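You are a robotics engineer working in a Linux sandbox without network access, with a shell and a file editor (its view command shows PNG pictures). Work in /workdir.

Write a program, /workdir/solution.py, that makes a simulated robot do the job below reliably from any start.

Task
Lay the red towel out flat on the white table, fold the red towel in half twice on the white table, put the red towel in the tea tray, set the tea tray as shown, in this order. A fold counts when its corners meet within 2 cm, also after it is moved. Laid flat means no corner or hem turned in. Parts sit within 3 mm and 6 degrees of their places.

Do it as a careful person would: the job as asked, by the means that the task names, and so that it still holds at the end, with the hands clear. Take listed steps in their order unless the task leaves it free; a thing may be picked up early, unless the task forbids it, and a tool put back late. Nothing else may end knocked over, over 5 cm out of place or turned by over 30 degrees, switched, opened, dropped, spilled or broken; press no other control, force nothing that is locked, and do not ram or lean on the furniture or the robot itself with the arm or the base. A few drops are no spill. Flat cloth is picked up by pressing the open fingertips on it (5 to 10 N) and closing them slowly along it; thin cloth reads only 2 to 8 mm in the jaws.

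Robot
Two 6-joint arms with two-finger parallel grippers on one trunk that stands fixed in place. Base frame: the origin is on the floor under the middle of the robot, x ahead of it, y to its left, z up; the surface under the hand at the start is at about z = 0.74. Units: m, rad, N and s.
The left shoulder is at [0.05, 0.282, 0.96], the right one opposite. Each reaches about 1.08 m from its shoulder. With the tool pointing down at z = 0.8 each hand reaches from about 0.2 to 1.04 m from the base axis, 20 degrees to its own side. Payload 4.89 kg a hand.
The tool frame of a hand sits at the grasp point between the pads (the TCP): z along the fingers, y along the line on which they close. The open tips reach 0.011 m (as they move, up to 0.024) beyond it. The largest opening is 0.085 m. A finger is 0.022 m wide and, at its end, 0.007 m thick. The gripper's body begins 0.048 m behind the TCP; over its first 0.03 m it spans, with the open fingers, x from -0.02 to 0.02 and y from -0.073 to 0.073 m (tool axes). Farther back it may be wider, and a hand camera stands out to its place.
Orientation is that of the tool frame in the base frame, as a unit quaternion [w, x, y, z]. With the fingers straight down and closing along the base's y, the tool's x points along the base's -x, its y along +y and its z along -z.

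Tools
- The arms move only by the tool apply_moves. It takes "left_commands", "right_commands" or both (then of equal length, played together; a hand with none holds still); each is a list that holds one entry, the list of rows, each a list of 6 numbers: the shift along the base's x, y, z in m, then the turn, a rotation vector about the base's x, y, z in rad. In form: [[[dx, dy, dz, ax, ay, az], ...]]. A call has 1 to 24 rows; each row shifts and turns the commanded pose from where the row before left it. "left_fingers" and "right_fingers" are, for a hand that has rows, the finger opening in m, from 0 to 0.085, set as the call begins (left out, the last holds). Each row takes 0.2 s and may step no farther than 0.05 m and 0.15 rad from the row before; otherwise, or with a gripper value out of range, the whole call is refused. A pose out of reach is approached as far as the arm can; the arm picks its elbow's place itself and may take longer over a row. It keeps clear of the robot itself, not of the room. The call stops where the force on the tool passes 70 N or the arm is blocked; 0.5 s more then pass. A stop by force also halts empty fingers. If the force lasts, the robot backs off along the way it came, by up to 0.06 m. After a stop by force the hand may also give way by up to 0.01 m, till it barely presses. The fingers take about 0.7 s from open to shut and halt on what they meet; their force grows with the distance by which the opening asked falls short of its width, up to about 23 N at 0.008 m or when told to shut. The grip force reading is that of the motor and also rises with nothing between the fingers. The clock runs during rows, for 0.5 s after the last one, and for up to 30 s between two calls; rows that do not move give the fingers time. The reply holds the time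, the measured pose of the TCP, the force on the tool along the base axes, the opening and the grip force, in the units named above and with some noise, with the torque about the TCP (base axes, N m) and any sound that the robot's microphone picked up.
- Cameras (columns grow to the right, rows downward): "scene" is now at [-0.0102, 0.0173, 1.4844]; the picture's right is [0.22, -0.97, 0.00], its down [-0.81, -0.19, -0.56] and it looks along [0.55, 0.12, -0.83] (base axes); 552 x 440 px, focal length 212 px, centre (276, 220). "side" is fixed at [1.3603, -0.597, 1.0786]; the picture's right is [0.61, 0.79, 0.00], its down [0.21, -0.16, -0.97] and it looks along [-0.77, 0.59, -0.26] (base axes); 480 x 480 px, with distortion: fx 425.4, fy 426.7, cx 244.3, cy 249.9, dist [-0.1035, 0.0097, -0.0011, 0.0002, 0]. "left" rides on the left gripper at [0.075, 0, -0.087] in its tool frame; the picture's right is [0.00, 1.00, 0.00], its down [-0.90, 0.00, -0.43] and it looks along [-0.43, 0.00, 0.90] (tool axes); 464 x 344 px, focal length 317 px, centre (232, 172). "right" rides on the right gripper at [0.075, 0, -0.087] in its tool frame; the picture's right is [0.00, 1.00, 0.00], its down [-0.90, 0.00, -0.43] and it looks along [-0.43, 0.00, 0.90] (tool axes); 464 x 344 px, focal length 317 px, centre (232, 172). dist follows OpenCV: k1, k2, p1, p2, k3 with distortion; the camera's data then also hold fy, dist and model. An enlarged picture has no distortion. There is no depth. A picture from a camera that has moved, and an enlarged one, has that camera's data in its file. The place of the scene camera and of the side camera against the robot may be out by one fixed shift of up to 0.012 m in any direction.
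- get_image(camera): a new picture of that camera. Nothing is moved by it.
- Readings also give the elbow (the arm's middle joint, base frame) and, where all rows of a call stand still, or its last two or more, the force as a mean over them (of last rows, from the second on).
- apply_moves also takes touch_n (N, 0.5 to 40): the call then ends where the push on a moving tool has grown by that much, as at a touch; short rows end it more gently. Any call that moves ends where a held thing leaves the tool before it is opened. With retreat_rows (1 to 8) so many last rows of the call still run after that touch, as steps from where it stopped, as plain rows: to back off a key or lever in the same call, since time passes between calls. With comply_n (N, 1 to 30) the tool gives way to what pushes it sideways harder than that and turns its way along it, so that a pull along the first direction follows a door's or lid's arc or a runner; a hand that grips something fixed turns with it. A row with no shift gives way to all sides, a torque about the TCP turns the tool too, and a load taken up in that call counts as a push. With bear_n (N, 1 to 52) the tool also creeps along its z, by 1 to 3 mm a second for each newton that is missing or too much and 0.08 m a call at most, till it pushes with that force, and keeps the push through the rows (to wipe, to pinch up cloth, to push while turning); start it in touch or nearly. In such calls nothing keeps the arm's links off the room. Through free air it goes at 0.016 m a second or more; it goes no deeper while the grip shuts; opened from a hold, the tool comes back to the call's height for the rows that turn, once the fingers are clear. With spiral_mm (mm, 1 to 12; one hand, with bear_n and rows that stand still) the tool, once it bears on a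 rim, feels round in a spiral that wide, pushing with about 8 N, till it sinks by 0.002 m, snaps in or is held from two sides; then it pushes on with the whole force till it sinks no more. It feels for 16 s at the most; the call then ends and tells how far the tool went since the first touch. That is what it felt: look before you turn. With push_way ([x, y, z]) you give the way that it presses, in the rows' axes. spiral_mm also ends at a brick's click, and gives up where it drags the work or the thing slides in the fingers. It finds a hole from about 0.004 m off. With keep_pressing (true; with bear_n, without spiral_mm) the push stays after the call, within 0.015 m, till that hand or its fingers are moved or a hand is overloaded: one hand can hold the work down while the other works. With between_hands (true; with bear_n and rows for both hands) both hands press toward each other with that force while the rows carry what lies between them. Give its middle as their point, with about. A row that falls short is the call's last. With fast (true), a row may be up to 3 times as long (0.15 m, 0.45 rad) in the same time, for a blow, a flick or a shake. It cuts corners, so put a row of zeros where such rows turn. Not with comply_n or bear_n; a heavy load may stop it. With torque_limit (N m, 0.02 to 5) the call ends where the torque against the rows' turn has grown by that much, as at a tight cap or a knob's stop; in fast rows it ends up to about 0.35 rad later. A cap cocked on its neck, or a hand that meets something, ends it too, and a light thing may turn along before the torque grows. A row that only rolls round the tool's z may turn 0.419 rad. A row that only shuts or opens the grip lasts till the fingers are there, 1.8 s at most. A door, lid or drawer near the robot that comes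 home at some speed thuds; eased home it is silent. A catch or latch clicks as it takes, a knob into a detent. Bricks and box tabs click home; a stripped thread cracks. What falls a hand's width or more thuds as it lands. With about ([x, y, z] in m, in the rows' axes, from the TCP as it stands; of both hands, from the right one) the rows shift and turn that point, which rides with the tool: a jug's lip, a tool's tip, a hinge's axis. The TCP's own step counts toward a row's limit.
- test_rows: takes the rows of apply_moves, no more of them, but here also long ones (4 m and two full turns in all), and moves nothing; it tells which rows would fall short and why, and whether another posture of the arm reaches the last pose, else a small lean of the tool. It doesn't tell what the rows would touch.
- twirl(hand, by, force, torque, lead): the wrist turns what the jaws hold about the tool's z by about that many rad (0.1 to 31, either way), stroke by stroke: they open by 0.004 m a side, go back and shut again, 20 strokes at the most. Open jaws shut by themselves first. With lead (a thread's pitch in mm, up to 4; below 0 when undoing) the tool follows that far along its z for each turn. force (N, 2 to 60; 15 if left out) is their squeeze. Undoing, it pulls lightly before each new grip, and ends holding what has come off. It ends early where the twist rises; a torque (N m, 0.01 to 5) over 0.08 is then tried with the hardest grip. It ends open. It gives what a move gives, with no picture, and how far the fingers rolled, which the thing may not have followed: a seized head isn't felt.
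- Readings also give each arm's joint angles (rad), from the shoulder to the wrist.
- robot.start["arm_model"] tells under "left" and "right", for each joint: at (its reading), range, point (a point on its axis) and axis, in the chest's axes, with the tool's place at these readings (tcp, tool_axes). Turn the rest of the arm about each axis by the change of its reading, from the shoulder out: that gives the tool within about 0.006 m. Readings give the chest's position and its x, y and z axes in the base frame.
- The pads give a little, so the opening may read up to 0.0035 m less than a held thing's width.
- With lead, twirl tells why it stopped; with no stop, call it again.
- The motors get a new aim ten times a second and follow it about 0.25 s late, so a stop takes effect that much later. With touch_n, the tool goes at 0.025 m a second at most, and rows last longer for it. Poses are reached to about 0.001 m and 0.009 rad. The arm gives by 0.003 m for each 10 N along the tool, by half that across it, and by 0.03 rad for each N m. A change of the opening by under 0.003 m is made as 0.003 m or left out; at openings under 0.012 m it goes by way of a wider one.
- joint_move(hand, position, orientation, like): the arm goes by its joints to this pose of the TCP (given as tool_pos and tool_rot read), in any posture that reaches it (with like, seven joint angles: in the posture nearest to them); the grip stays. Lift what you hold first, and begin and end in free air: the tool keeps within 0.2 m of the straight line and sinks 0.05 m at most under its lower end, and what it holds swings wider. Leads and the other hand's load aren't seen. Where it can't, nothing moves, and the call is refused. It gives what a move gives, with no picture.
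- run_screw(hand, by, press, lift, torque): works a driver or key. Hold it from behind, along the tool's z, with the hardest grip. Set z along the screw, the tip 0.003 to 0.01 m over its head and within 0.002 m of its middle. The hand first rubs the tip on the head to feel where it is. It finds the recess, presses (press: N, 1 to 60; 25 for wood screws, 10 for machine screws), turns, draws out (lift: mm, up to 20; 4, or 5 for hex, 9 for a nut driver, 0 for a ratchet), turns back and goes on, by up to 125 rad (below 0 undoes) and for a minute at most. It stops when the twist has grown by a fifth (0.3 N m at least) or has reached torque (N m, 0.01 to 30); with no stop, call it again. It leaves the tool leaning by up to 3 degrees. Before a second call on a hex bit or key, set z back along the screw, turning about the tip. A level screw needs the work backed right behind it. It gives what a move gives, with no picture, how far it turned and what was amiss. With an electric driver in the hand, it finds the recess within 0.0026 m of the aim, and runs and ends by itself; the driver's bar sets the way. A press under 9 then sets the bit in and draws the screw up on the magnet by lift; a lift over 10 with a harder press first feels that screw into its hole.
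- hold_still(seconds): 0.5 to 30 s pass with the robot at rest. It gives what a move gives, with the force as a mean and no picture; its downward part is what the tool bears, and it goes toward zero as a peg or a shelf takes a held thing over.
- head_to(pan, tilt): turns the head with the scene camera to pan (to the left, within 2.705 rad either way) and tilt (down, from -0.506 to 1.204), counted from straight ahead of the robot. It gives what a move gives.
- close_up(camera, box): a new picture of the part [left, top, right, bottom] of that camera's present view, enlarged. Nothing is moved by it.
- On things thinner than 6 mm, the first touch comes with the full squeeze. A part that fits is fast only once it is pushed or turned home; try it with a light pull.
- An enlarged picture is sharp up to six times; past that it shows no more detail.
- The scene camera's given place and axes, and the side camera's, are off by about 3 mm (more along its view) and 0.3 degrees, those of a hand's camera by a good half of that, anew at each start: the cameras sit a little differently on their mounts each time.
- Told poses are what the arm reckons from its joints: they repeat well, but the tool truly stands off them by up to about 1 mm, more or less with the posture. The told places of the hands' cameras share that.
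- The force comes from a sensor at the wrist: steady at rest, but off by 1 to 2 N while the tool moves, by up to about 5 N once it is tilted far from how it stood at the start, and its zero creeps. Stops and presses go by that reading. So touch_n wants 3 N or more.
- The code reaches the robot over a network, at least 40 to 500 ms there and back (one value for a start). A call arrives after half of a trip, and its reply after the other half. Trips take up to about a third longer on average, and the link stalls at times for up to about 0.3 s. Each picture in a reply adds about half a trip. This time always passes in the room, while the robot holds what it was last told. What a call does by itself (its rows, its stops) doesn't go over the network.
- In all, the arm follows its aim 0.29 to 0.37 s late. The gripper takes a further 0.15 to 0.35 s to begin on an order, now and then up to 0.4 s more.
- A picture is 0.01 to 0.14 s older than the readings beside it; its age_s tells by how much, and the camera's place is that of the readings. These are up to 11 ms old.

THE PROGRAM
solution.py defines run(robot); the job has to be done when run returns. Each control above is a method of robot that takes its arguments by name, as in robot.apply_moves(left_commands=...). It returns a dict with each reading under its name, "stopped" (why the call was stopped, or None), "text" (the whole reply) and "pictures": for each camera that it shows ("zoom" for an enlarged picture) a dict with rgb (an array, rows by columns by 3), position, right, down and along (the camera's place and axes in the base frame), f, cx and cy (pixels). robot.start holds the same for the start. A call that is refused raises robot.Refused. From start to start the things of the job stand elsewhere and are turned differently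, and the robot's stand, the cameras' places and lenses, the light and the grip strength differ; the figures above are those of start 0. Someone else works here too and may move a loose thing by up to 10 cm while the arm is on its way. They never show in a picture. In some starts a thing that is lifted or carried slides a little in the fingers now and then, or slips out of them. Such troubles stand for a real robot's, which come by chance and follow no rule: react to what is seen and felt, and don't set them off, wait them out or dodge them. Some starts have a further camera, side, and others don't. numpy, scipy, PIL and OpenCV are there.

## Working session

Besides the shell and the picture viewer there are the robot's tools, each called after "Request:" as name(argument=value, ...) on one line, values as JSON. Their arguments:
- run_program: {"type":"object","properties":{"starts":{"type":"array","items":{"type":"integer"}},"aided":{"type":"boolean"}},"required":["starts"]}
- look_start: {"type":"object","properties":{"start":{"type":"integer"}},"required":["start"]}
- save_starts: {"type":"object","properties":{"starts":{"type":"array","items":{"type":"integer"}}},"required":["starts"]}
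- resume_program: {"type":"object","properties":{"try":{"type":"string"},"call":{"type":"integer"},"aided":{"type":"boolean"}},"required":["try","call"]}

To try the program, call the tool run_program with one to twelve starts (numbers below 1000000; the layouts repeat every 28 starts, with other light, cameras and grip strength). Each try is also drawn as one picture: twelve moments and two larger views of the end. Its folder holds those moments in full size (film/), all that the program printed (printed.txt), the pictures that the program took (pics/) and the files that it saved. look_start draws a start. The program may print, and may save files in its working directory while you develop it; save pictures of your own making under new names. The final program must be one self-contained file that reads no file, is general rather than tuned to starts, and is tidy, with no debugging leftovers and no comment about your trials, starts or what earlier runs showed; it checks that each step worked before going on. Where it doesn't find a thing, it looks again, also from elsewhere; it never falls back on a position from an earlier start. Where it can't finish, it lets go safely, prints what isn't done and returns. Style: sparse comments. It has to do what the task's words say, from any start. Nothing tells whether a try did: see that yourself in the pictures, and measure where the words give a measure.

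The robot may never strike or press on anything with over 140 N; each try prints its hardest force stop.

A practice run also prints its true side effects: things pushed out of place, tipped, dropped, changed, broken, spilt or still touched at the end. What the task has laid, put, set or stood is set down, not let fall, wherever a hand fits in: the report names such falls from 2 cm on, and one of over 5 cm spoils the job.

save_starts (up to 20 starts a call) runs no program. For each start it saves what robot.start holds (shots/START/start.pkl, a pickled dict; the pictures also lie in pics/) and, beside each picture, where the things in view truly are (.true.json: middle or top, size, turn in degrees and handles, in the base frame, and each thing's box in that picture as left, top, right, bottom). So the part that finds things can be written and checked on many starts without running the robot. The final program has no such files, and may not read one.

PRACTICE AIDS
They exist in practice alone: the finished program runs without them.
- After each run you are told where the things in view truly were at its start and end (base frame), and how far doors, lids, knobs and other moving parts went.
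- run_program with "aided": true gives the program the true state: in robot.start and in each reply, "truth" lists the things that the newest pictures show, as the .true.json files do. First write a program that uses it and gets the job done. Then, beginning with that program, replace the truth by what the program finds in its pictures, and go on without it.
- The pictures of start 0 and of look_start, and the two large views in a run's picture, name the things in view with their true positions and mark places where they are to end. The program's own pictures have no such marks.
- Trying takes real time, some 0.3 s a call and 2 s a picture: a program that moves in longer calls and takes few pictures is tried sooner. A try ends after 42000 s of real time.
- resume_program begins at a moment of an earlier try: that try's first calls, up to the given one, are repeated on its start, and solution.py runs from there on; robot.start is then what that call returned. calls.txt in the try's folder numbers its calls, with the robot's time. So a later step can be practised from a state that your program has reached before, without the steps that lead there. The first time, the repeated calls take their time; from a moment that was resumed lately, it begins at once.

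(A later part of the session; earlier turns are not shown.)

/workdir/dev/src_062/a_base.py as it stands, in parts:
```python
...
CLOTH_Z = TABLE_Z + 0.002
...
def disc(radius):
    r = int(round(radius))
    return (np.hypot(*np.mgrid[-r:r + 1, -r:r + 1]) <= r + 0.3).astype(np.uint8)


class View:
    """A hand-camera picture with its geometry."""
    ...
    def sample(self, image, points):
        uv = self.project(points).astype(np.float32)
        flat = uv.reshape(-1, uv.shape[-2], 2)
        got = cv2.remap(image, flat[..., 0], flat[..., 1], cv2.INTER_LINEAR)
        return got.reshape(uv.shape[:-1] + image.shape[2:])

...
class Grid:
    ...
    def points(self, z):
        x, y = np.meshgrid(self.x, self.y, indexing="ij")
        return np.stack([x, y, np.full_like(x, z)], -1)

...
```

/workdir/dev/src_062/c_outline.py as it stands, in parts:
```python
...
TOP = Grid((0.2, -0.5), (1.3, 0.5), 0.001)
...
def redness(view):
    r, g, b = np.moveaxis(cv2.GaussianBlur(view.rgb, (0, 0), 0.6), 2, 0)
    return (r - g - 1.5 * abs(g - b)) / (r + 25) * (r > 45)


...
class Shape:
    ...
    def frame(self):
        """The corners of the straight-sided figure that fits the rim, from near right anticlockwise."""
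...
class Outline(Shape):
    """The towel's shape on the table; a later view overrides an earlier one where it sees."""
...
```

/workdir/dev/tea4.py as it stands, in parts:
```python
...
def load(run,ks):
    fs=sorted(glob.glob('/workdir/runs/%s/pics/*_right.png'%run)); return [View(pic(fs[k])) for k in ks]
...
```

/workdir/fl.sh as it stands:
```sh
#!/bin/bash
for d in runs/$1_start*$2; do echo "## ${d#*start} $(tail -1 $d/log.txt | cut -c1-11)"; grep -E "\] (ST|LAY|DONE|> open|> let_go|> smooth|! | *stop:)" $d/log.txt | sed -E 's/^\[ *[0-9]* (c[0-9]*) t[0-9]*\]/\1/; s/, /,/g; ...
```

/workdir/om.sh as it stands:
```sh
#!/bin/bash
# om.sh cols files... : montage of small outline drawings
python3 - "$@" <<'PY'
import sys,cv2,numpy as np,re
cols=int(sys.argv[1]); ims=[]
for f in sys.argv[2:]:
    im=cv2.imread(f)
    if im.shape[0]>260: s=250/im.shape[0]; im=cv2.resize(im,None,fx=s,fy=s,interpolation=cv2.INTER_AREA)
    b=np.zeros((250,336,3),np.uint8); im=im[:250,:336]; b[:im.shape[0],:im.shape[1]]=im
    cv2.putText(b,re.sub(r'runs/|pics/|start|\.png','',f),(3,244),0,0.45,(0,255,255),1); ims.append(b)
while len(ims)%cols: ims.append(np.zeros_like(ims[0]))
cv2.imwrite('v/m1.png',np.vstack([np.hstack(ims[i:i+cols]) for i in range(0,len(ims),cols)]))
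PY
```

Request:
run_program(starts=[128,129,130,131,132,133,134,135], aided=true)

```text
start 128: the program ran to its end; ended at 191 s after 82 calls; force stops 0; side effects: none; picture: runs/065_start128/film.png
truly, at the start (base frame, m): red towel middle [0.93, -0.049, 0.768], its own corners [[0.955, -0.044, 0.741], [1.036, -0.049, 0.741], [0.87, -0.022, 0.755], [0.772, -0.105, 0.743]], 17% lying open; white table top [0.87, 0.085, 0.74], turned 0.0 degrees; tea tray top [0.395, -0.138, 0.744], turned 0.0 degrees; glass holder middle [0.347, 0.111, 0.755], turned -88.0 degrees; gold-rimmed tea glass middle [0.256, 0.119, 0.78], turned 77.0 degrees; glass holder middle [0.444, 0.107, 0.755], turned 107.0 degrees; gold-rimmed tea glass middle [0.365, 0.206, 0.78], turned -4.0 degrees; glass holder middle [0.552, 0.2, 0.755], turned 160.0 degrees; gold-rimmed tea glass middle [0.446, 0.199, 0.78], turned -6.0 degrees; sugar shaker middle [0.528, 0.112, 0.772], turned -17.0 degrees; tea tray leaflet middle [0.44, 0.344, 0.873], turned 0.0 degrees; upholstery button middle [0.52, 0.5, 0.806], turned 90.0 degrees; button press lever middle [0.375, 0.582, 1.125], turned to -0.0 degrees (shut 0.0, open 80.0); tea tray middle [0.395, -0.095, 0.752], turned 0.0 degrees; button press ram middle [0.36, 0.55, 0.896], slid to 0.0 (shut 0.0, open 0.042)
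truly, at the end (base frame, m): red towel middle [0.833, -0.032, 0.741], its own corners [[0.671, 0.192, 0.742], [0.983, 0.198, 0.742], [0.996, -0.252, 0.748], [0.682, -0.263, 0.741]], 100% lying open; white table top [0.87, 0.085, 0.74], turned 0.0 degrees; tea tray top [0.395, -0.138, 0.744], turned 0.0 degrees; glass holder middle [0.347, 0.111, 0.755], turned -88.0 degrees; gold-rimmed tea glass middle [0.256, 0.119, 0.78], turned 77.0 degrees; glass holder middle [0.444, 0.107, 0.755], turned 107.0 degrees; gold-rimmed tea glass middle [0.365, 0.206, 0.78], turned -4.0 degrees; glass holder middle [0.552, 0.2, 0.755], turned 160.0 degrees; gold-rimmed tea glass middle [0.446, 0.199, 0.78], turned -6.0 degrees; sugar shaker middle [0.528, 0.112, 0.772], turned -17.0 degrees
truly, parts that move: button press lever turns from 0 (shut) to 80 (open) degrees: -0 at the start, -0 to -0 on the way, -0 at the end; button press ram slides from 0 (shut) to 42 (open) mm: 0 at the start, 0 to 0 on the way, 0 at the end

start 129: the program ran to its end; ended at 194 s after 82 calls; force stops 0; side effects: none; picture: runs/065_start129/film.png
truly, at the start (base frame, m): red towel middle [0.93, -0.099, 0.768], its own corners [[0.955, -0.094, 0.741], [1.036, -0.099, 0.741], [0.87, -0.072, 0.755], [0.772, -0.155, 0.743]], 17% lying open; white table top [0.87, 0.035, 0.74], turned 0.0 degrees; tea tray top [0.395, -0.188, 0.744], turned 0.0 degrees; glass holder middle [0.256, 0.053, 0.755], turned -4.0 degrees; gold-rimmed tea glass middle [0.28, 0.132, 0.78], turned -14.0 degrees; glass holder middle [0.343, 0.052, 0.755], turned -3.0 degrees; gold-rimmed tea glass middle [0.395, 0.134, 0.78], turned -36.0 degrees; glass holder middle [0.503, 0.129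, 0.755], turned -72.0 degrees; gold-rimmed tea glass middle [0.591, 0.137, 0.78], turned 113.0 degrees; sugar shaker middle [0.468, 0.046, 0.772], turned -7.0 degrees; tea tray leaflet middle [0.436, 0.303, 0.873], turned -1.0 degrees; upholstery button middle [0.52, 0.45, 0.806], turned 90.0 degrees; button press ram middle [0.36, 0.5, 0.896], slid to 0.0 (shut 0.0, open 0.042); upholstery button middle [0.52, 0.495, 0.806], turned 90.0 degrees; button press lever middle [0.375, 0.532, 1.125], turned to -0.0 degrees (shut 0.0, open 80.0); tea tray middle [0.395, -0.145, 0.752], turned 0.0 degrees
truly, at the end (base frame, m): red towel middle [0.833, -0.081, 0.741], its own corners [[0.683, 0.146, 0.741], [0.983, 0.149, 0.744], [0.995, -0.306, 0.741], [0.679, -0.311, 0.741]], 100% lying open; white table top [0.87, 0.035, 0.74], turned 0.0 degrees; tea tray top [0.395, -0.188, 0.744], turned 0.0 degrees; glass holder middle [0.256, 0.053, 0.755], turned -4.0 degrees; gold-rimmed tea glass middle [0.28, 0.132, 0.78], turned -14.0 degrees; glass holder middle [0.343, 0.052, 0.755], turned -3.0 degrees; gold-rimmed tea glass middle [0.395, 0.134, 0.78], turned -36.0 degrees; glass holder middle [0.503, 0.129, 0.755], turned -72.0 degrees; gold-rimmed tea glass middle [0.591, 0.137, 0.78], turned 113.0 degrees; sugar shaker middle [0.468, 0.046, 0.772], turned -7.0 degrees
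truly, parts that move: button press ram slides from 0 (shut) to 42 (open) mm: 0 at the start, 0 to 0 on the way, 0 at the end; button press lever turns from 0 (shut) to 80 (open) degrees: -0 at the start, -0 to -0 on the way, -0 at the end

start 130: the program ran to its end; ended at 357 s after 149 calls; force stops 0; side effects: none; picture: runs/065_start130/film.png
truly, at the start (base frame, m): red towel middle [0.93, -0.049, 0.768], its own corners [[0.955, -0.044, 0.741], [1.036, -0.049, 0.741], [0.87, -0.022, 0.755], [0.772, -0.105, 0.743]], 17% lying open; white table top [0.87, 0.085, 0.74], turned 0.0 degrees; tea tray top [0.395, -0.138, 0.744], turned 0.0 degrees; glass holder middle [0.252, 0.124, 0.755], turned 74.0 degrees; gold-rimmed tea glass middle [0.269, 0.2, 0.78], turned 6.0 degrees; glass holder middle [0.35, 0.123, 0.755], turned 100.0 degrees; gold-rimmed tea glass middle [0.444, 0.203, 0.78], turned -96.0 degrees; glass holder middle [0.429, 0.112, 0.755], turned -79.0 degrees; gold-rimmed tea glass middle [0.518, 0.192, 0.78], turned 86.0 degrees; sugar shaker middle [0.518, 0.107, 0.772], turned 83.0 degrees; tea tray leaflet middle [0.44, 0.344, 0.873], turned 0.0 degrees; upholstery button middle [0.52, 0.5, 0.806], turned 90.0 degrees; hex nut middle [0.642, 0.51, 0.809], turned 89.0 degrees; button press lever middle [0.375, 0.582, 1.125], turned to -0.0 degrees (shut 0.0, open 80.0); hex nut middle [0.686, 0.508, 0.809], turned 93.0 degrees; tea tray middle [0.395, -0.095, 0.752], turned 0.0 degrees
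truly, at the end (base frame, m): red towel middle [0.895, -0.027, 0.742], its own corners [[0.987, 0.201, 0.749], [0.759, 0.175, 0.741], [0.75, -0.255, 0.741], [0.985, -0.225, 0.742]], 89% lying open; white table top [0.87, 0.085, 0.74], turned 0.0 degrees; tea tray top [0.395, -0.138, 0.744], turned 0.0 degrees; glass holder middle [0.252, 0.124, 0.755], turned 74.0 degrees; gold-rimmed tea glass middle [0.269, 0.2, 0.78], turned 6.0 degrees; glass holder middle [0.35, 0.123, 0.755], turned 100.0 degrees; gold-rimmed tea glass middle [0.444, 0.203, 0.78], turned -96.0 degrees; glass holder middle [0.429, 0.112, 0.755], turned -79.0 degrees; gold-rimmed tea glass middle [0.518, 0.192, 0.78], turned 86.0 degrees; sugar shaker middle [0.518, 0.107, 0.772], turned 83.0 degrees; purple t-shirt middle [1.346, -0.089, 0.79], its own corners (two of the hem, then the upper outer ends) [[1.304, 0.069, 0.788], [1.396, 0.067, 0.789], [1.447, -0.036, 0.789], [1.246, -0.032, 0.789]], the middle of its top edge [1.35, 0.094, 0.781], 29% lying open; folded purple t-shirt middle [1.341, -0.073, 0.769], turned 1.0 degrees; folded purple t-shirt middle [1.348, -0.055, 0.749], turned -1.0 degrees
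truly, parts that move: button press lever turns from 0 (shut) to 80 (open) degrees: -0 at the start, -0 to -0 on the way, -0 at the end; button press ram slides from 0 (shut) to 42 (open) mm: 0 at the start, 0 to 0 on the way, 0 at the end

start 131: the program ran to its end; ended at 445 s after 168 calls; force stops 0; side effects: none; picture: runs/065_start131/film.png
truly, at the start (base frame, m): red towel middle [0.93, -0.049, 0.768], its own corners [[0.955, -0.044, 0.741], [1.036, -0.049, 0.741], [0.87, -0.022, 0.755], [0.772, -0.105, 0.743]], 17% lying open; white table top [0.87, 0.085, 0.74], turned 0.0 degrees; tea tray top [0.395, -0.138, 0.744], turned 0.0 degrees; glass holder middle [0.247, 0.101, 0.755], turned 1.0 degrees; gold-rimmed tea glass middle [0.284, 0.184, 0.78], turned -70.0 degrees; glass holder middle [0.314, 0.096, 0.755], turned -7.0 degrees; gold-rimmed tea glass middle [0.433, 0.187, 0.78], turned -9.0 degrees; glass holder middle [0.462, 0.102, 0.755], turned -99.0 degrees; gold-rimmed tea glass middle [0.53, 0.188, 0.78], turned -102.0 degrees; sugar shaker middle [0.55, 0.112, 0.772], turned -7.0 degrees; tea tray leaflet middle [0.445, 0.334, 0.873], turned 1.0 degrees; hex nut middle [0.642, 0.51, 0.809], turned 89.0 degrees; upholstery button middle [0.52, 0.5, 0.806], turned 90.0 degrees; hex nut middle [0.686, 0.508, 0.809], turned 93.0 degrees; hex nut middle [0.64, 0.543, 0.809], turned 90.0 degrees; upholstery button middle [0.52, 0.545, 0.806], turned 90.0 degrees
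truly, at the end (base frame, m): red towel middle [0.905, -0.021, 0.743], its own corners [[0.768, 0.208, 0.748], [1.008, 0.189, 0.753], [0.986, -0.239, 0.75], [0.754, -0.24, 0.741]], 82% lying open; white table top [0.87, 0.085, 0.74], turned 0.0 degrees; tea tray top [0.395, -0.138, 0.744], turned 0.0 degrees; glass holder middle [0.247, 0.101, 0.755], turned 1.0 degrees; gold-rimmed tea glass middle [0.284, 0.184, 0.78], turned -70.0 degrees; glass holder middle [0.314, 0.096, 0.755], turned -7.0 degrees; gold-rimmed tea glass middle [0.433, 0.187, 0.78], turned -9.0 degrees; glass holder middle [0.462, 0.102, 0.755], turned -99.0 degrees; gold-rimmed tea glass middle [0.53, 0.188, 0.78], turned -102.0 degrees; sugar shaker middle [0.55, 0.112, 0.772], turned -7.0 degrees; purple t-shirt middle [1.346, -0.089, 0.79], its own corners (two of the hem, then the upper outer ends) [[1.304, 0.069, 0.788], [1.396, 0.067, 0.789], [1.447, -0.036, 0.789], [1.246, -0.032, 0.789]], the middle of its top edge [1.35, 0.094, 0.781], 29% lying open; folded purple t-shirt middle [1.341, -0.073, 0.769], turned 1.0 degrees; folded purple t-shirt middle [1.348, -0.055, 0.749], turned -1.0 degrees
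truly, parts that move: button press lever turns from 0 (shut) to 80 (open) degrees: -0 at the start, -0 to -0 on the way, -0 at the end; button press ram slides from 0 (shut) to 42 (open) mm: 0 at the start, 0 to 0 on the way, 0 at the end

start 132: the program ran to its end; ended at 344 s after 153 calls; force stops 0; side effects: none; picture: runs/065_start132/film.png
truly, at the start (base frame, m): red towel middle [0.93, -0.049, 0.768], its own corners [[0.955, -0.044, 0.741], [1.036, -0.049, 0.741], [0.87, -0.022, 0.755], [0.772, -0.105, 0.743]], 17% lying open; white table top [0.87, 0.085, 0.74], turned 0.0 degrees; tea tray top [0.395, -0.138, 0.744], turned 0.0 degrees; glass holder middle [0.277, 0.106, 0.755], turned 5.0 degrees; gold-rimmed tea glass middle [0.259, 0.198, 0.78], turned -126.0 degrees; glass holder middle [0.37, 0.105, 0.755], turned 93.0 degrees; gold-rimmed tea glass middle [0.344, 0.179, 0.78], turned -11.0 degrees; glass holder middle [0.437, 0.116, 0.755], turned -3.0 degrees; gold-rimmed tea glass middle [0.479, 0.203, 0.78], turned 4.0 degrees; sugar shaker middle [0.534, 0.133, 0.772], turned 1.0 degrees; tea tray leaflet middle [0.44, 0.344, 0.873], turned 0.0 degrees; hex nut middle [0.642, 0.51, 0.809], turned 89.0 degrees; upholstery button middle [0.52, 0.5, 0.806], turned 90.0 degrees; button press lever middle [0.375, 0.582, 1.125], turned to -0.0 degrees (shut 0.0, open 80.0); hex nut middle [0.686, 0.508, 0.809], turned 93.0 degrees; hex nut middle [0.64, 0.543, 0.809], turned 90.0 degrees
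truly, at the end (base frame, m): red towel middle [0.932, -0.016, 0.747], its own corners [[1.005, 0.167, 0.742], [0.842, 0.196, 0.741], [0.799, -0.229, 0.741], [1.001, -0.236, 0.759]], 67% lying open; white table top [0.87, 0.085, 0.74], turned 0.0 degrees; tea tray top [0.395, -0.138, 0.744], turned 0.0 degrees; glass holder middle [0.277, 0.106, 0.755], turned 5.0 degrees; gold-rimmed tea glass middle [0.259, 0.198, 0.78], turned -126.0 degrees; glass holder middle [0.37, 0.105, 0.755], turned 93.0 degrees; gold-rimmed tea glass middle [0.344, 0.179, 0.78], turned -11.0 degrees; glass holder middle [0.437, 0.116, 0.755], turned -3.0 degrees; gold-rimmed tea glass middle [0.479, 0.203, 0.78], turned 4.0 degrees; sugar shaker middle [0.534, 0.133, 0.772], turned 1.0 degrees; purple t-shirt middle [1.346, -0.089, 0.79], its own corners (two of the hem, then the upper outer ends) [[1.304, 0.069, 0.788], [1.396, 0.067, 0.789], [1.447, -0.036, 0.789], [1.246, -0.032, 0.789]], the middle of its top edge [1.35, 0.094, 0.781], 29% lying open; folded purple t-shirt middle [1.341, -0.073, 0.769], turned 1.0 degrees; folded purple t-shirt middle [1.348, -0.055, 0.749], turned -1.0 degrees
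truly, parts that move: button press lever turns from 0 (shut) to 80 (open) degrees: -0 at the start, -0 to -0 on the way, -0 at the end; button press ram slides from 0 (shut) to 42 (open) mm: 0 at the start, 0 to 0 on the way, 0 at the end

start 133: the program ran to its end; ended at 288 s after 116 calls; force stops 0; side effects: none; picture: runs/065_start133/film.png
truly, at the start (base frame, m): red towel middle [0.93, -0.049, 0.768], its own corners [[0.955, -0.044, 0.741], [1.036, -0.049, 0.741], [0.87, -0.022, 0.755], [0.772, -0.105, 0.743]], 17% lying open; white table top [0.87, 0.085, 0.74], turned 0.0 degrees; tea tray top [0.395, -0.138, 0.744], turned 0.0 degrees; glass holder middle [0.256, 0.102, 0.755], turned 150.0 degrees; gold-rimmed tea glass middle [0.294, 0.191, 0.78], turned -2.0 degrees; glass holder middle [0.354, 0.097, 0.755], turned -174.0 degrees; gold-rimmed tea glass middle [0.366, 0.175, 0.78], turned 15.0 degrees; glass holder middle [0.433, 0.098, 0.755], turned 5.0 degrees; gold-rimmed tea glass middle [0.451, 0.185, 0.78], turned 31.0 degrees; sugar shaker middle [0.54, 0.175, 0.772], turned 125.0 degrees; tea tray leaflet middle [0.45, 0.332, 0.873], turned 0.0 degrees; hex nut middle [0.686, 0.545, 0.809], turned 92.0 degrees; fixings tray middle [0.66, 0.57, 0.82], turned 90.0 degrees; upholstery button middle [0.52, 0.59, 0.806], turned 90.0 degrees; tea tray middle [0.395, -0.095, 0.752], turned 0.0 degrees; button press ram middle [0.36, 0.55, 0.896], slid to 0.0 (shut 0.0, open 0.042)
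truly, at the end (base frame, m): red towel middle [0.997, -0.021, 0.752], its own corners [[1.047, 0.175, 0.741], [1.021, 0.143, 0.751], [0.979, -0.041, 0.762], [0.957, -0.177, 0.741]], 29% lying open; white table top [0.87, 0.085, 0.74], turned 0.0 degrees; tea tray top [0.395, -0.138, 0.744], turned 0.0 degrees; glass holder middle [0.256, 0.102, 0.755], turned 150.0 degrees; gold-rimmed tea glass middle [0.295, 0.184, 0.78], turned -5.0 degrees; glass holder middle [0.354, 0.097, 0.755], turned -174.0 degrees; gold-rimmed tea glass middle [0.366, 0.175, 0.78], turned 15.0 degrees; glass holder middle [0.433, 0.098, 0.755], turned 5.0 degrees; gold-rimmed tea glass middle [0.451, 0.185, 0.78], turned 31.0 degrees; sugar shaker middle [0.54, 0.175, 0.772], turned 125.0 degrees; tea tray leaflet middle [0.461, 0.319, 0.873], turned 5.0 degrees; button press lever middle [0.375, 0.582, 1.125], turned to -0.0 degrees (shut 0.0, open 80.0); upholstery button middle [0.52, 0.545, 0.806], turned 90.0 degrees; button press ram middle [0.36, 0.55, 0.896], slid to 0.0 (shut 0.0, open 0.042); fixings tray middle [0.66, 0.57, 0.82], turned 90.0 degrees; upholstery button middle [0.52, 0.59, 0.806], turned 90.0 degrees
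truly, parts that move: button press ram slides from 0 (shut) to 42 (open) mm: 0 at the start, 0 to 0 on the way, 0 at the end; button press lever turns from 0 (shut) to 80 (open) degrees: -0 at the start, -0 to -0 on the way, -0 at the end

start 134: the program ran to its end; ended at 200 s after 81 calls; force stops 0; side effects: none; picture: runs/065_start134/film.png
truly, at the start (base frame, m): red towel middle [0.93, -0.049, 0.768], its own corners [[0.955, -0.044, 0.741], [1.036, -0.049, 0.741], [0.87, -0.022, 0.755], [0.772, -0.105, 0.743]], 17% lying open; white table top [0.87, 0.085, 0.74], turned 0.0 degrees; tea tray top [0.395, -0.138, 0.744], turned 0.0 degrees; glass holder middle [0.264, 0.103, 0.755], turned -176.0 degrees; gold-rimmed tea glass middle [0.271, 0.193, 0.78], turned 71.0 degrees; glass holder middle [0.343, 0.104, 0.755], turned -116.0 degrees; gold-rimmed tea glass middle [0.366, 0.184, 0.78], turned 11.0 degrees; glass holder middle [0.437, 0.134, 0.755], turned 6.0 degrees; gold-rimmed tea glass middle [0.51, 0.191, 0.78], turned -180.0 degrees; sugar shaker middle [0.537, 0.097, 0.772], turned 6.0 degrees; tea tray leaflet middle [0.44, 0.344, 0.873], turned 0.0 degrees; button press lever middle [0.375, 0.582, 1.125], turned to -0.0 degrees (shut 0.0, open 80.0); upholstery button middle [0.52, 0.5, 0.806], turned 90.0 degrees; button press ram middle [0.36, 0.55, 0.896], slid to 0.0 (shut 0.0, open 0.042); upholstery button middle [0.52, 0.545, 0.806], turned 90.0 degrees; upholstery button middle [0.52, 0.59, 0.806], turned 90.0 degrees
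truly, at the end (base frame, m): red towel middle [0.834, -0.027, 0.741], its own corners [[0.689, 0.196, 0.741], [0.983, 0.203, 0.746], [0.995, -0.251, 0.744], [0.68, -0.257, 0.741]], 99% lying open; white table top [0.87, 0.085, 0.74], turned 0.0 degrees; tea tray top [0.395, -0.138, 0.744], turned 0.0 degrees; glass holder middle [0.264, 0.103, 0.755], turned -176.0 degrees; gold-rimmed tea glass middle [0.271, 0.193, 0.78], turned 71.0 degrees; glass holder middle [0.343, 0.104, 0.755], turned -116.0 degrees; gold-rimmed tea glass middle [0.366, 0.184, 0.78], turned 11.0 degrees; glass holder middle [0.437, 0.134, 0.755], turned 6.0 degrees; gold-rimmed tea glass middle [0.51, 0.191, 0.78], turned -180.0 degrees; sugar shaker middle [0.537, 0.097, 0.772], turned 6.0 degrees
truly, parts that move: button press lever turns from 0 (shut) to 80 (open) degrees: -0 at the start, -0 to -0 on the way, -0 at the end; button press ram slides from 0 (shut) to 42 (open) mm: 0 at the start, 0 to 0 on the way, 0 at the end

start 135: the program ran to its end; ended at 447 s after 181 calls; force stops 0; side effects: none; picture: runs/065_start135/film.png
truly, at the start (base frame, m): red towel middle [0.93, -0.049, 0.768], its own corners [[0.955, -0.044, 0.741], [1.036, -0.049, 0.741], [0.87, -0.022, 0.755], [0.772, -0.105, 0.743]], 17% lying open; white table top [0.87, 0.085, 0.74], turned 0.0 degrees; tea tray top [0.395, -0.138, 0.744], turned 0.0 degrees; glass holder middle [0.268, 0.097, 0.755], turned -76.0 degrees; gold-rimmed tea glass middle [0.28, 0.192, 0.78], turned 0.0 degrees; glass holder middle [0.353, 0.094, 0.755], turned 0.0 degrees; gold-rimmed tea glass middle [0.354, 0.182, 0.78], turned 2.0 degrees; glass holder middle [0.448, 0.11, 0.755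], turned -128.0 degrees; gold-rimmed tea glass middle [0.452, 0.189, 0.78], turned -6.0 degrees; sugar shaker middle [0.533, 0.149, 0.772], turned 74.0 degrees; tea tray leaflet middle [0.448, 0.332, 0.873], turned 0.0 degrees; tea tray middle [0.395, -0.095, 0.752], turned 0.0 degrees; upholstery button middle [0.52, 0.545, 0.806], turned 90.0 degrees; button press ram middle [0.36, 0.55, 0.896], slid to 0.0 (shut 0.0, open 0.042); fixings tray middle [0.66, 0.57, 0.82], turned 90.0 degrees; hex nut middle [0.641, 0.582, 0.809], turned 91.0 degrees
truly, at the end (base frame, m): red towel middle [0.832, -0.027, 0.741], its own corners [[0.675, 0.198, 0.747], [0.983, 0.203, 0.741], [0.994, -0.25, 0.745], [0.679, -0.256, 0.741]], 100% lying open; white table top [0.87, 0.085, 0.74], turned 0.0 degrees; tea tray top [0.395, -0.138, 0.744], turned 0.0 degrees; glass holder middle [0.268, 0.097, 0.755], turned -76.0 degrees; gold-rimmed tea glass middle [0.28, 0.192, 0.78], turned 0.0 degrees; glass holder middle [0.353, 0.094, 0.755], turned 0.0 degrees; gold-rimmed tea glass middle [0.354, 0.182, 0.78], turned 2.0 degrees; glass holder middle [0.448, 0.11, 0.755], turned -128.0 degrees; gold-rimmed tea glass middle [0.452, 0.189, 0.78], turned -6.0 degrees; sugar shaker middle [0.533, 0.149, 0.772], turned 74.0 degrees; tea tray leaflet middle [0.448, 0.332, 0.873], turned 0.0 degrees; tea tray middle [0.395, -0.095, 0.752], turned 0.0 degrees; fixings tray middle [0.66, 0.57, 0.82], turned 90.0 degrees; hex nut middle [0.641, 0.582, 0.809], turned 91.0 degrees; upholstery button middle [0.52, 0.545, 0.806], turned 90.0 degrees
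truly, parts that move: button press ram slides from 0 (shut) to 42 (open) mm: 0 at the start, 0 to 0 on the way, 0 at the end; button press lever turns from 0 (shut) to 80 (open) degrees: -0 at the start, -0 to -0 on the way, -0 at the end
```

```bash
cd /workdir; ./fl.sh 065
```

```text
## 128 [ 942 c82 t
c2 > open_out|c30 far 2.75| [302,399,287,434] [12,12,2,8] in [3,0,0,0] z [1,1,16,1] d [284,422,306,423] b
c49 over| [278,447,276,452] [1,2,1,1] in [0,6,1,0] z [1,8,3,1] d [252,445,245,454] G
c67 near| [313,450,311,453] [2,3,3,2] in [0,0,0,0] z [1,8,2,2] d [314,450,312,455] G
c82 DONE 3|
## 129 [ 951 c82 t
c2 > open_out|c30 far 2.3| [304,398,298,451] [13,17,4,11] in [0,0,8,0] z [1,1,20,1] d [261,434,300,456] b
c48 over| [277,447,277,453] [1,1,1,4] in [0,1,0,0] z [1,6,2,1] d [252,452,249,456] G
c66 near| [318,453,302,451] [2,2,1,3] in [0,0,0,0] z [1,1,4,1] d [316,455,300,457] G
c82 DONE 3|
## 130 [1651 c149 
c2 > open_out|c32 far 2.3|c47 near| [322,395,247,416] [9,2,3,10] in [0,0,21,1] z [1,2,5,1] d [311,384,216,443] b
c69 over| [271,436,198,423] [6,2,13,16] in [1,1,29,0] z [1,4,2,17] d [226,420,115,417] b
c87 over| [270,429,265,462] [5,1,8,11] in [1,1,10,2] z [1,3,25,1] d [228,419,258,454] b
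c105 far 2.75| [236,414,287,452] [35,9,15,16] in [6,3,14,1] z [1,10,17,1] d [167,391,249,443] b
c124 far 2.75| [281,366,274,459] [19,46,43,29] in [9,0,5,2] z [1,1,13,1] d [272,324,238,434] b
c143 over|
## 131 [2142 c168 
c2 > open_out|c30 far 2.75|c39 > open_out|c67 near|c86 far 2.75| [253,409,317,438] [58,11,2,9] in [12,1,0,3] z [1,1,1,1] d [198,408,311,431] b
c105 far 2.75| [274,395,297,432] [23,15,4,15] in [12,2,0,3] z [1,5,2,1] d [249,410,295,411] b
c124 far 2.75| [281,353,287,442] [37,18,4,15] in [8,1,0,1] z [1,12,1,1] d [240,413,274,417] b
c143 far 2.75| [244,385,315,433] [25,24,14,33] in [11,1,5,17] z [1,1,4,1] d [228,325,270,379] b
c162 over|
## 132 [1614 c153 
c2 > open_out|c30 far 2.3|c46 near| [318,291,265,386] [9,4,2,8] in [1,1,88,0] z [1,1,3,4] d [313,199,262,332] b
c69 near| [321,340,275,391] [6,5,13,6] in [1,1,106,1] z [1,1,1,16] d [315,277,226,353] b
c92 over| [284,449,360,223] [7,1,22,0] in [1,2,12,22] z [10,5,25,2] d [252,378,221,269] b
c110 far 2.75| [300,394,248,419] [11,53,44,6] in [1,0,0,1] z [9,1,3,5] d [301,350,256,390] b
c129 over| [273,428,251,444] [6,1,3,12] in [1,0,30,8] z [1,6,31,1] d [227,406,189,435] b
c147 far 2.75|
## 133 [1376 c116 
c2 > open_out|c30 near|c42 > open_out|c70 far 2.3|c82    stop: stopped in row 6 (left hand): the arm was blocked (forearm on something outside)|c82 ! pinch stopped in row 6 (left hand): the arm was blocked (forearm on something outside)|c82 !  stopped in row 6 (left hand): the arm was blocked (forearm on something outside)|c82 > let_go|c90    stop: stopped in row 6 (left hand): the arm was blocked (forearm on something outside)|c90 ! pinch stopped in row 6 (left hand): the arm was blocked (forearm on something outside)|c90 !  stopped in row 6 (left hand): the arm was blocked (forearm on something outside)|c90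 > let_go|c98    stop: stopped in row 6 (left hand): the arm was blocked (forearm on something outside)|c98 ! pinch stopped in row 6 (left hand): the arm was blocked (forearm on something outside)|c98 !  stopped in row 6 (left hand): the arm was blocked (forearm on something outside)|c98 > let_go|c106    stop: stopped in row 6 (left hand): the arm was blocked (forearm on something outside)|c106 ! pinch stopped in row 6 (left hand): the arm was blocked (forearm on something outside)|c106 !  stopped in row 6 (left hand): the arm was blocked (forearm on something outside)|c106 > let_go|c114    stop: stopped in row 6 (left hand): the arm was blocked (forearm on something outside)|c114 ! pinch stopped in row 6 (left hand): the arm was blocked (forearm on something outside)|c114 !  stopped in row 6 (left hand): the arm was blocked (forearm on something outside)|c114 > let_go|
## 134 [ 955 c81 t
c2 > open_out|c30 far 2.3| [307,396,300,451] [13,18,2,12] in [0,0,0,0] z [1,1,3,1] d [263,444,284,457] b
c48 over| [280,448,275,450] [2,1,5,2] in [0,1,1,0] z [1,7,3,1] d [252,451,234,456] G
c66 near| [318,452,302,444] [1,2,1,6] in [0,0,3,0] z [1,4,6,1] d [315,454,294,453] G
c81 DONE 3|
## 135 [1975 c181 
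c2 > open_out|c37 far 2.3| [288,386,300,455] [15,17,7,7] in [0,0,4,0] z [1,1,14,1] d [240,426,307,454] b
c55 far 2.3| [299,391,284,407] [19,23,29,17] in [14,0,10,0] z [2,1,21,1] d [241,427,285,400] b
c73 over| [275,449,270,453] [2,1,7,3] in [1,1,8,0] z [1,9,3,1] d [252,441,220,455] G
c98 near| [311,451,301,453] [1,1,9,7] in [0,0,0,0] z [1,5,1,3] d [310,450,315,452] G
c127 near| [314,454,302,448] [1,1,10,5] in [0,0,0,0] z [1,5,1,11] d [315,453,301,455] G
c149 near| [319,452,291,447] [2,2,12,4] in [0,0,0,0] z [1,5,1,10] d [315,455,294,452] G
c171 near|
```

```bash
cd /workdir; grep -E "pinch \{|best_hem|stretch" runs/065_start133/log.txt | cut -c1-170 | head -14; ./om.sh 5 runs/065_start130/o_*_3.png runs/065_start131/o_*_3.png runs/065_start132/o_*_3.png
```

```text
[   6 c4 t5] > pinch {r:[0.818, -0.06, 0.742, 0.764, -0.0, -0.0]} 0.048 8
[ 168 c14 t32] > pinch {l:[0.775, -0.098, 0.742, -2.33, 0.0, 0.0]} 0.048 8
[ 312 c20 t52] < stretch 0.3635 w 0.0025 0.0015 TRUE [[0.878, 0.222, 1.047], [0.875, 0.137, 0.785], [0.816, -0.034, 0.952], [0.88, -0.192, 0.944]] sides [275, 246, 170, 4
[ 380 c24 t62] < best_hem [{l:C(0.759,0.196 in-1.98 a104), r:C(0.730,-0.266 in1.57 a0)}, -1]  
[ 402 c26 t66] > pinch {l:[0.747, 0.16, 0.742, -2.838, 0.048, 0.015]} 0.042 8
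[ 521 c32 t83] < stretch 0.3665 w 0.0031 0.0015 TRUE [[0.88, 0.19, 1.047], [0.9, 0.208, 0.888], [0.823, -0.04, 0.999], [0.899, -0.196, 0.996]] sides [161, 282, 173, 389] 
[ 644 c44 t110] > pinch {r:[0.698, -0.162, 0.742, 2.371, 0.0, -0.0]} 0.048 8
[ 832 c54 t138] > pinch {l:[0.71, -0.141, 0.742, -1.181, -0.0, 0.0]} 0.048 8
[ 947 c60 t153] < stretch 0.2732 w 0.0037 0.0040 TRUE [[0.895, 0.208, 0.961], [0.883, 0.164, 0.923], [0.887, 0.011, 0.988], [0.843, -0.1, 1.006]] sides [59, 166, 120, 315
[1023 c64 t163] < best_hem [{l:C(0.797,0.198 in-2.34 a95), r:C(0.730,-0.176 in1.57 a0)}, 1]  
[1044 c66 t166] > pinch {l:[0.752, 0.154, 0.742, -2.343, 0.14, 0.143]} 0.048 8
[1152 c72 t180] < stretch 0.2857 w 0.0043 0.0040 TRUE [[0.801, 0.196, 1.055], [0.741, 0.176, 1.03], [0.732, 0.009, 1.066], [0.71, -0.14, 1.057]] sides [68, 171, 150, 348]
[1238 c78 t196] < best_hem [{l:C(0.933,0.166 in-0.79 a97), r:C(0.962,-0.178 in0.21 a88)}, -1]  
[1244 c81 t200] > pinch {l:[0.959, 0.138, 0.742, -1.477, 0.033, -0.348], r:[0.999, -0.179, 0.742, 1.004, 0.188, 0.295]} 0.042 8
```

View /workdir/v/m1.png

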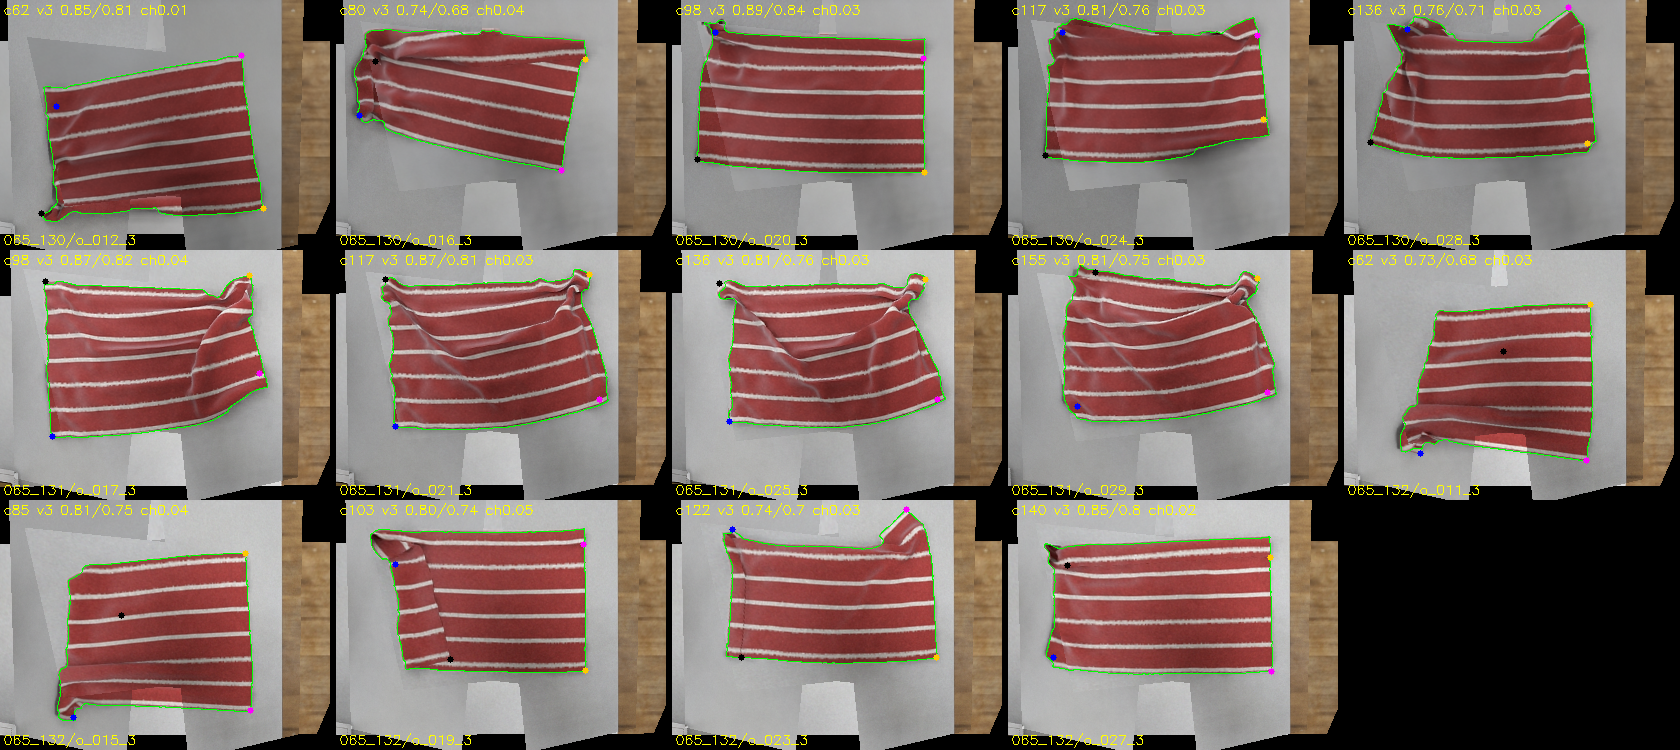

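```bash
cd /workdir; ./om.sh 4 runs/065_start135/o_*_3.png runs/065_start128/o_*_3.png runs/065_start134/o_*_3.png; grep -E "flat|FLAT|pinch \[" runs/065_start135/log.txt | cut -c1-170
```

```text
[  94 c8 t19] < pinch [right] w 0.0852 0.0024 
[ 287 c18 t48] < pinch [] w 0.0017 0.0024 
[ 373 c25 t61] < pinch [left] w 0.0029 0.0024 
[ 646 c37 t98] < pinch [left] w 0.0024 0.0024 
[ 777 c48 t126] notflat sides [288.0, 386.0, 300.0, 455.0] dents [15.0, 17.0, 7.0, 7.0] sp [28.0, 44.0, 19.0, 15.0] [1.65, 1.79, 1.92, 1.97]
[ 850 c55 t145] < pinch [left, right] w 0.0031 0.0031 
[ 967 c66 t173] notflat sides [299.0, 391.0, 284.0, 407.0] dents [19.0, 23.0, 29.0, 17.0] sp [27.0, 35.0, 66.0, 61.0] [1.45, 1.7, 1.7, 2.22]
[1028 c73 t191] < pinch [left, right] w 0.0024 0.0024 
[1139 c84 t219] notflat sides [275.0, 449.0, 270.0, 453.0] dents [2.0, 1.0, 7.0, 3.0] sp [6.0, 35.0, 48.0, 4.0] [0.96, 1.53, 1.58, 1.7]
[1182 c91 t235] < pinch [right] w 0.0017 0.0024 
[1258 c98 t252] < pinch [left] w 0.0024 0.0024 
[1386 c113 t285] notflat sides [311.0, 451.0, 301.0, 453.0] dents [1.0, 1.0, 9.0, 7.0] sp [3.0, 3.0, 11.0, 7.0] [1.08, 1.51, 1.72, 1.93]
[1451 c120 t303] < pinch [right] w 0.0007 0.0029 
[1544 c127 t320] < pinch [left] w 0.0031 0.0029 
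[1664 c142 t354] notflat sides [314.0, 454.0, 302.0, 448.0] dents [1.0, 1.0, 10.0, 5.0] sp [5.0, 3.0, 14.0, 9.0] [0.87, 1.61, 1.95, 2.26]
[1698 c149 t369] < pinch [left, right] w 0.0019 0.0024 
[1814 c164 t403] notflat sides [319.0, 452.0, 291.0, 447.0] dents [2.0, 2.0, 12.0, 4.0] sp [2.0, 4.0, 21.0, 13.0] [1.32, 1.53, 1.63, 1.95]
[1862 c171 t422] < pinch [left, right] w 0.0029 0.0029 
```

View /workdir/v/m1.png

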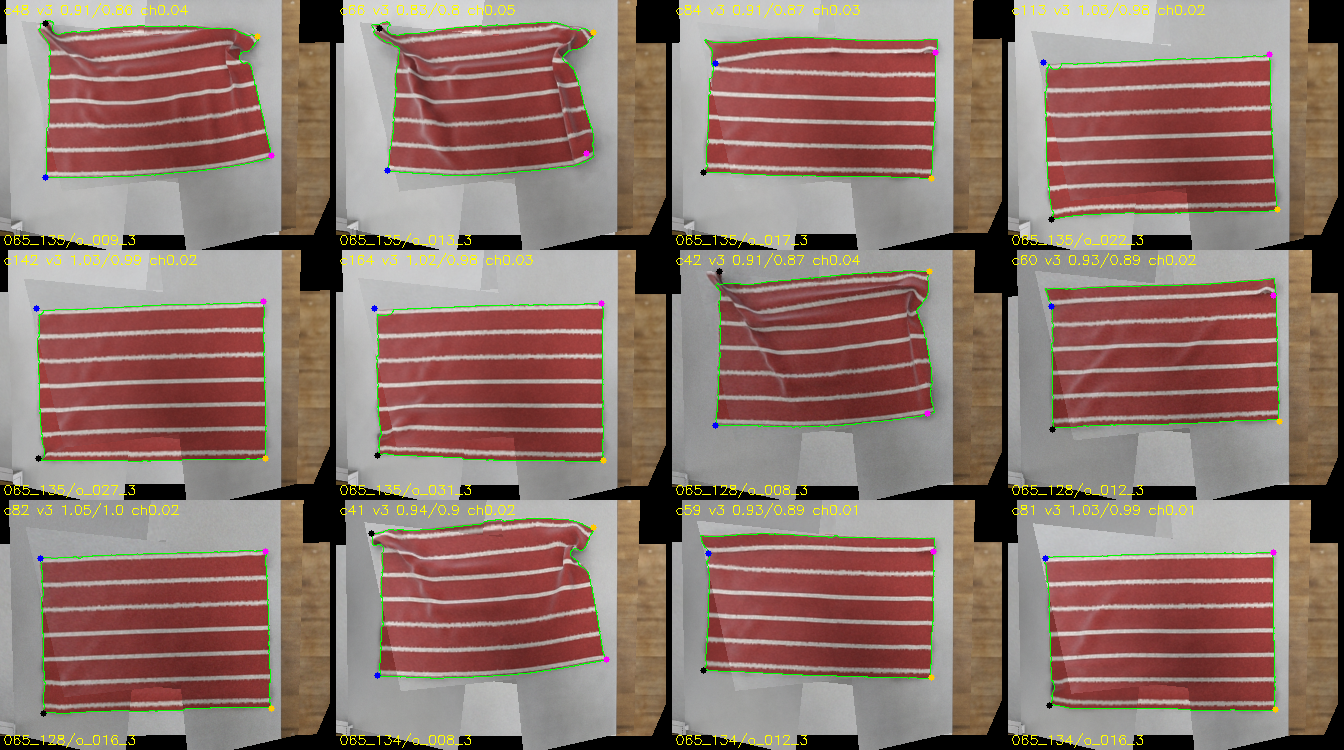

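```bash
cd /workdir; ls runs/065_start135/pics | grep -E "^1(3[3-9]|4[0-2])" | tr '\n' ' '; ls dev; cat > dev/off.py <<'E'
import json,sys,numpy as np,cv2,glob,re
src=''.join(open(f).read() for f in sorted(glob.glob('/workdir/src/*.py'))); exec(src)
def view(f):
    d=json.load(open(f[:-4]+'.json')); d['rgb']=cv2.imread(f)[...,::-1]; return View(d)
def pics(run,upto,n):
    fs=[f for f in sorted(glob.glob(f'/workdir/runs/{run}/pics/*.png')) if re.search('(left|right).png',f) and int(f.split('/')[-1].split('_')[0])<=upto]
    return fs[-n:]
def truth(f):
    try: T=json.load(open(f[:-4]+'.true.json'))
    except Exception: return None
    T=T if isinstance(T,list) else T['things']
    return [t for t in T if t['name']=='red towel'][0]
E
python3 - <<'E'
exec(open('/workdir/dev/off.py').read())
fs=pics('065_start135',142,3); print(fs)
vs=[view(f) for f in fs]; o=Outline(vs); fr=o.frame()
rows=[]
for k in (2,3,1):
    c=((fr[k]-TOP.low)/TOP.step).astype(int); sl=(slice(c[0]-50,c[0]+50),slice(c[1]-50,c[1]+50))
    P=TOP.points(CLOTH_Z)[sl]; ims=[]
    for v in vs:
        ims.append(np.clip(v.sample(v.rgb,P),0,255)[...,::-1].astype(np.uint8))
    v=vs[1 if k>1 else 2]; im=np.maximum(redness(v),0); th=cv2.morphologyEx(im,cv2.MORPH_TOPHAT,disc(3))
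    for a in (v.sample(im,P)*400,v.sample(th,P)*2500,o.mask[sl]*200): ims.append(cv2.cvtColor(np.clip(a,0,255).astype(np.uint8),cv2.COLOR_GRAY2BGR))
    rows.append(np.hstack([i[::-1,::-1] for i in ims]))
cv2.imwrite('/workdir/v/m1.png',cv2.resize(np.vstack(rows),None,fx=2.2,fy=2.2,interpolation=cv2.INTER_NEAREST))
E
```

```text
140_right.json 140_right.png 142_left.json 142_left.png clear.py
crop.py
e1.py
e10.py
e11.py
e12.py
e13.py
e14.py
e2.py
e3.py
e4.py
e5.py
e6.py
e7.py
e8.py
e9.py
e_fold_old.txt
hook.py
kin.py
ld.py
lib0.py
mock.py
olist.py
ov.py
r1.py
r10.py
r11.py
r12.py
r13.py
r14.py
r2.py
r3.py
r4.py
r5.py
r6.py
r7.py
r8.py
r9.py
reach.py
sidecrop.py
src_062
t.py
tea0.py
tea1.py
tea2.py
tea3.py
tea4.py
tea5.py
tea6.py
x.py
zc.py
['/workdir/runs/065_start135/pics/121_left.png', '/workdir/runs/065_start135/pics/140_right.png', '/workdir/runs/065_start135/pics/142_left.png']
```

View /workdir/v/m1.png

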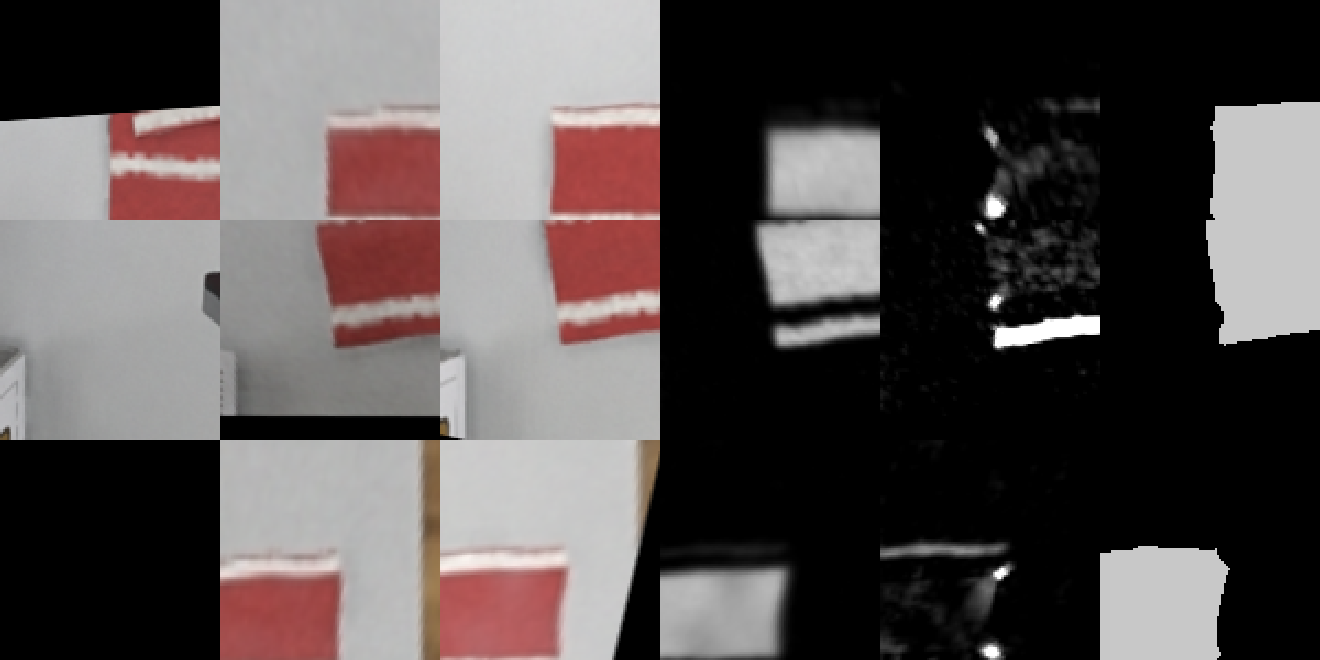

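```bash
cd /workdir; cat dev/clear.py; grep -A3 -E "^ *8[12] " runs/065_start133/calls.txt | cut -c1-300 | head; python3 - <<'E'
import json,numpy as np
for s in (0,2,21,23,19,17,12):
    T=json.load(open(f'shots/{s}/pics/000_scene.true.json')); T=T if isinstance(T,list) else T['things']
    print(s,[{k:v for k,v in t.items() if k not in('box','name')} for t in T if 'leaflet' in t['name']])
E
```

```text
import sys,inspect
sys.path.insert(0,'/workdir/dev')
from kin import Kin
exec(open('/workdir/dev/mock.py').read().split("if __name__")[0])
U,V=np.meshgrid(np.linspace(0.23,0.68,46),np.linspace(0,1,32))
LEAF=np.stack([U,0.238+0.147*V,0.74+0.265*V],-1).reshape(-1,3)
class M(Mock):
    def __init__(s,*a):
        super().__init__(*a); s.k={h:Kin(s.start['arm_model'][h],np.array([0,0,0.96])) for h in s.p}; s.q={h:None for h in s.p}; s.rep={}
    def spheres(s,h,p,R):
        q,ok=s.k[h].ik(p,R,s.q[h]); s.q[h]=q; _,_,P,A=s.k[h].fk(q)
        out=unit(P[4]-P[5]); S=[]
        for t in np.linspace(0,1,8): S.append((P[3]+t*(P[4]-P[3]),0.05,'fore'))
        for t in np.linspace(-0.02,0.13,5): S.append((P[4]-t*out,0.052,'w1'))
        for t in np.linspace(-0.2,1,4): S.append((P[5]+t*(p-0.242*R[:,2]-P[5]),0.05,'w2'))
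        for t in np.linspace(0.09,0.26,5): S.append((p-t*R[:,2],0.048,'w3'))
        S.append((p+R@[0.075,0,-0.087],0.03,'cam'))
        for y in(-0.05,0.05): S.append((p+R@[0,y,-0.05],0.028,'grip'))
        return S
    def apply_moves(s,**a):
        fn=[f.function+':%d'%f.lineno for f in inspect.stack() if f.filename.endswith('solution.py') and f.function not in('call','_c','play','move','w','carry','travel','shift','grip','_cy2','<module>')][0]
        for h in s.p:
            p,R=s.p[h].copy(),s.R[h]
            for r in a.get(h+'_commands',[[]])[0]:
                p=p+r[:3]; R=Rot.from_rotvec(r[3:])*R
                d,n=min((np.linalg.norm(LEAF-c,axis=1).min()-rad,n) for c,rad,n in s.spheres(h,p,R.as_matrix()))
                if d<s.rep.get(fn,(0.05,))[0]: s.rep[fn]=(round(d,3),h,n,p.round(3))
        return super().apply_moves(**a)
os.makedirs('/tmp/mock',exist_ok=True); os.chdir('/tmp/mock')
g=runpy.run_path('/workdir/solution.py'); globals().update(g)
m=M(); t=Folder(Arms(m)); t.edge=-0.281; t.mid=t.edge+LONG/2+0.022
exec(sys.argv[1])
for k,v in m.rep.items(): print(k,v)
81 201.2 s get_image
82 204.6 s apply_moves
83 208.3 s apply_moves
84 212.2 s apply_moves
85 214.8 s apply_moves
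0 [{'centre': [0.44, 0.344, 0.873], 'size': [0.42, 0.193, 0.265], 'yaw': 0.0, 'tilt': 0, 'foot_top_z': [0.74, 1.005]}]
2 []
21 [{'centre': [0.45, 0.332, 0.873], 'size': [0.42, 0.193, 0.265], 'yaw': 0.0, 'tilt': 0, 'foot_top_z': [0.74, 1.005]}]
23 [{'centre': [0.448, 0.332, 0.873], 'size': [0.42, 0.193, 0.265], 'yaw': 0.0, 'tilt': 0, 'foot_top_z': [0.74, 1.005]}]
19 [{'centre': [0.445, 0.334, 0.873], 'size': [0.42, 0.193, 0.265], 'yaw': 1.0, 'tilt': 0, 'foot_top_z': [0.74, 1.005]}]
17 [{'centre': [0.436, 0.303, 0.873], 'size': [0.42, 0.193, 0.265], 'yaw': -1.0, 'tilt': 0, 'foot_top_z': [0.74, 1.005]}]
12 [{'centre': [0.439, 0.298, 0.873], 'size': [0.42, 0.193, 0.265], 'yaw': -1.0, 'tilt': 0, 'foot_top_z': [0.74, 1.005]}]
```

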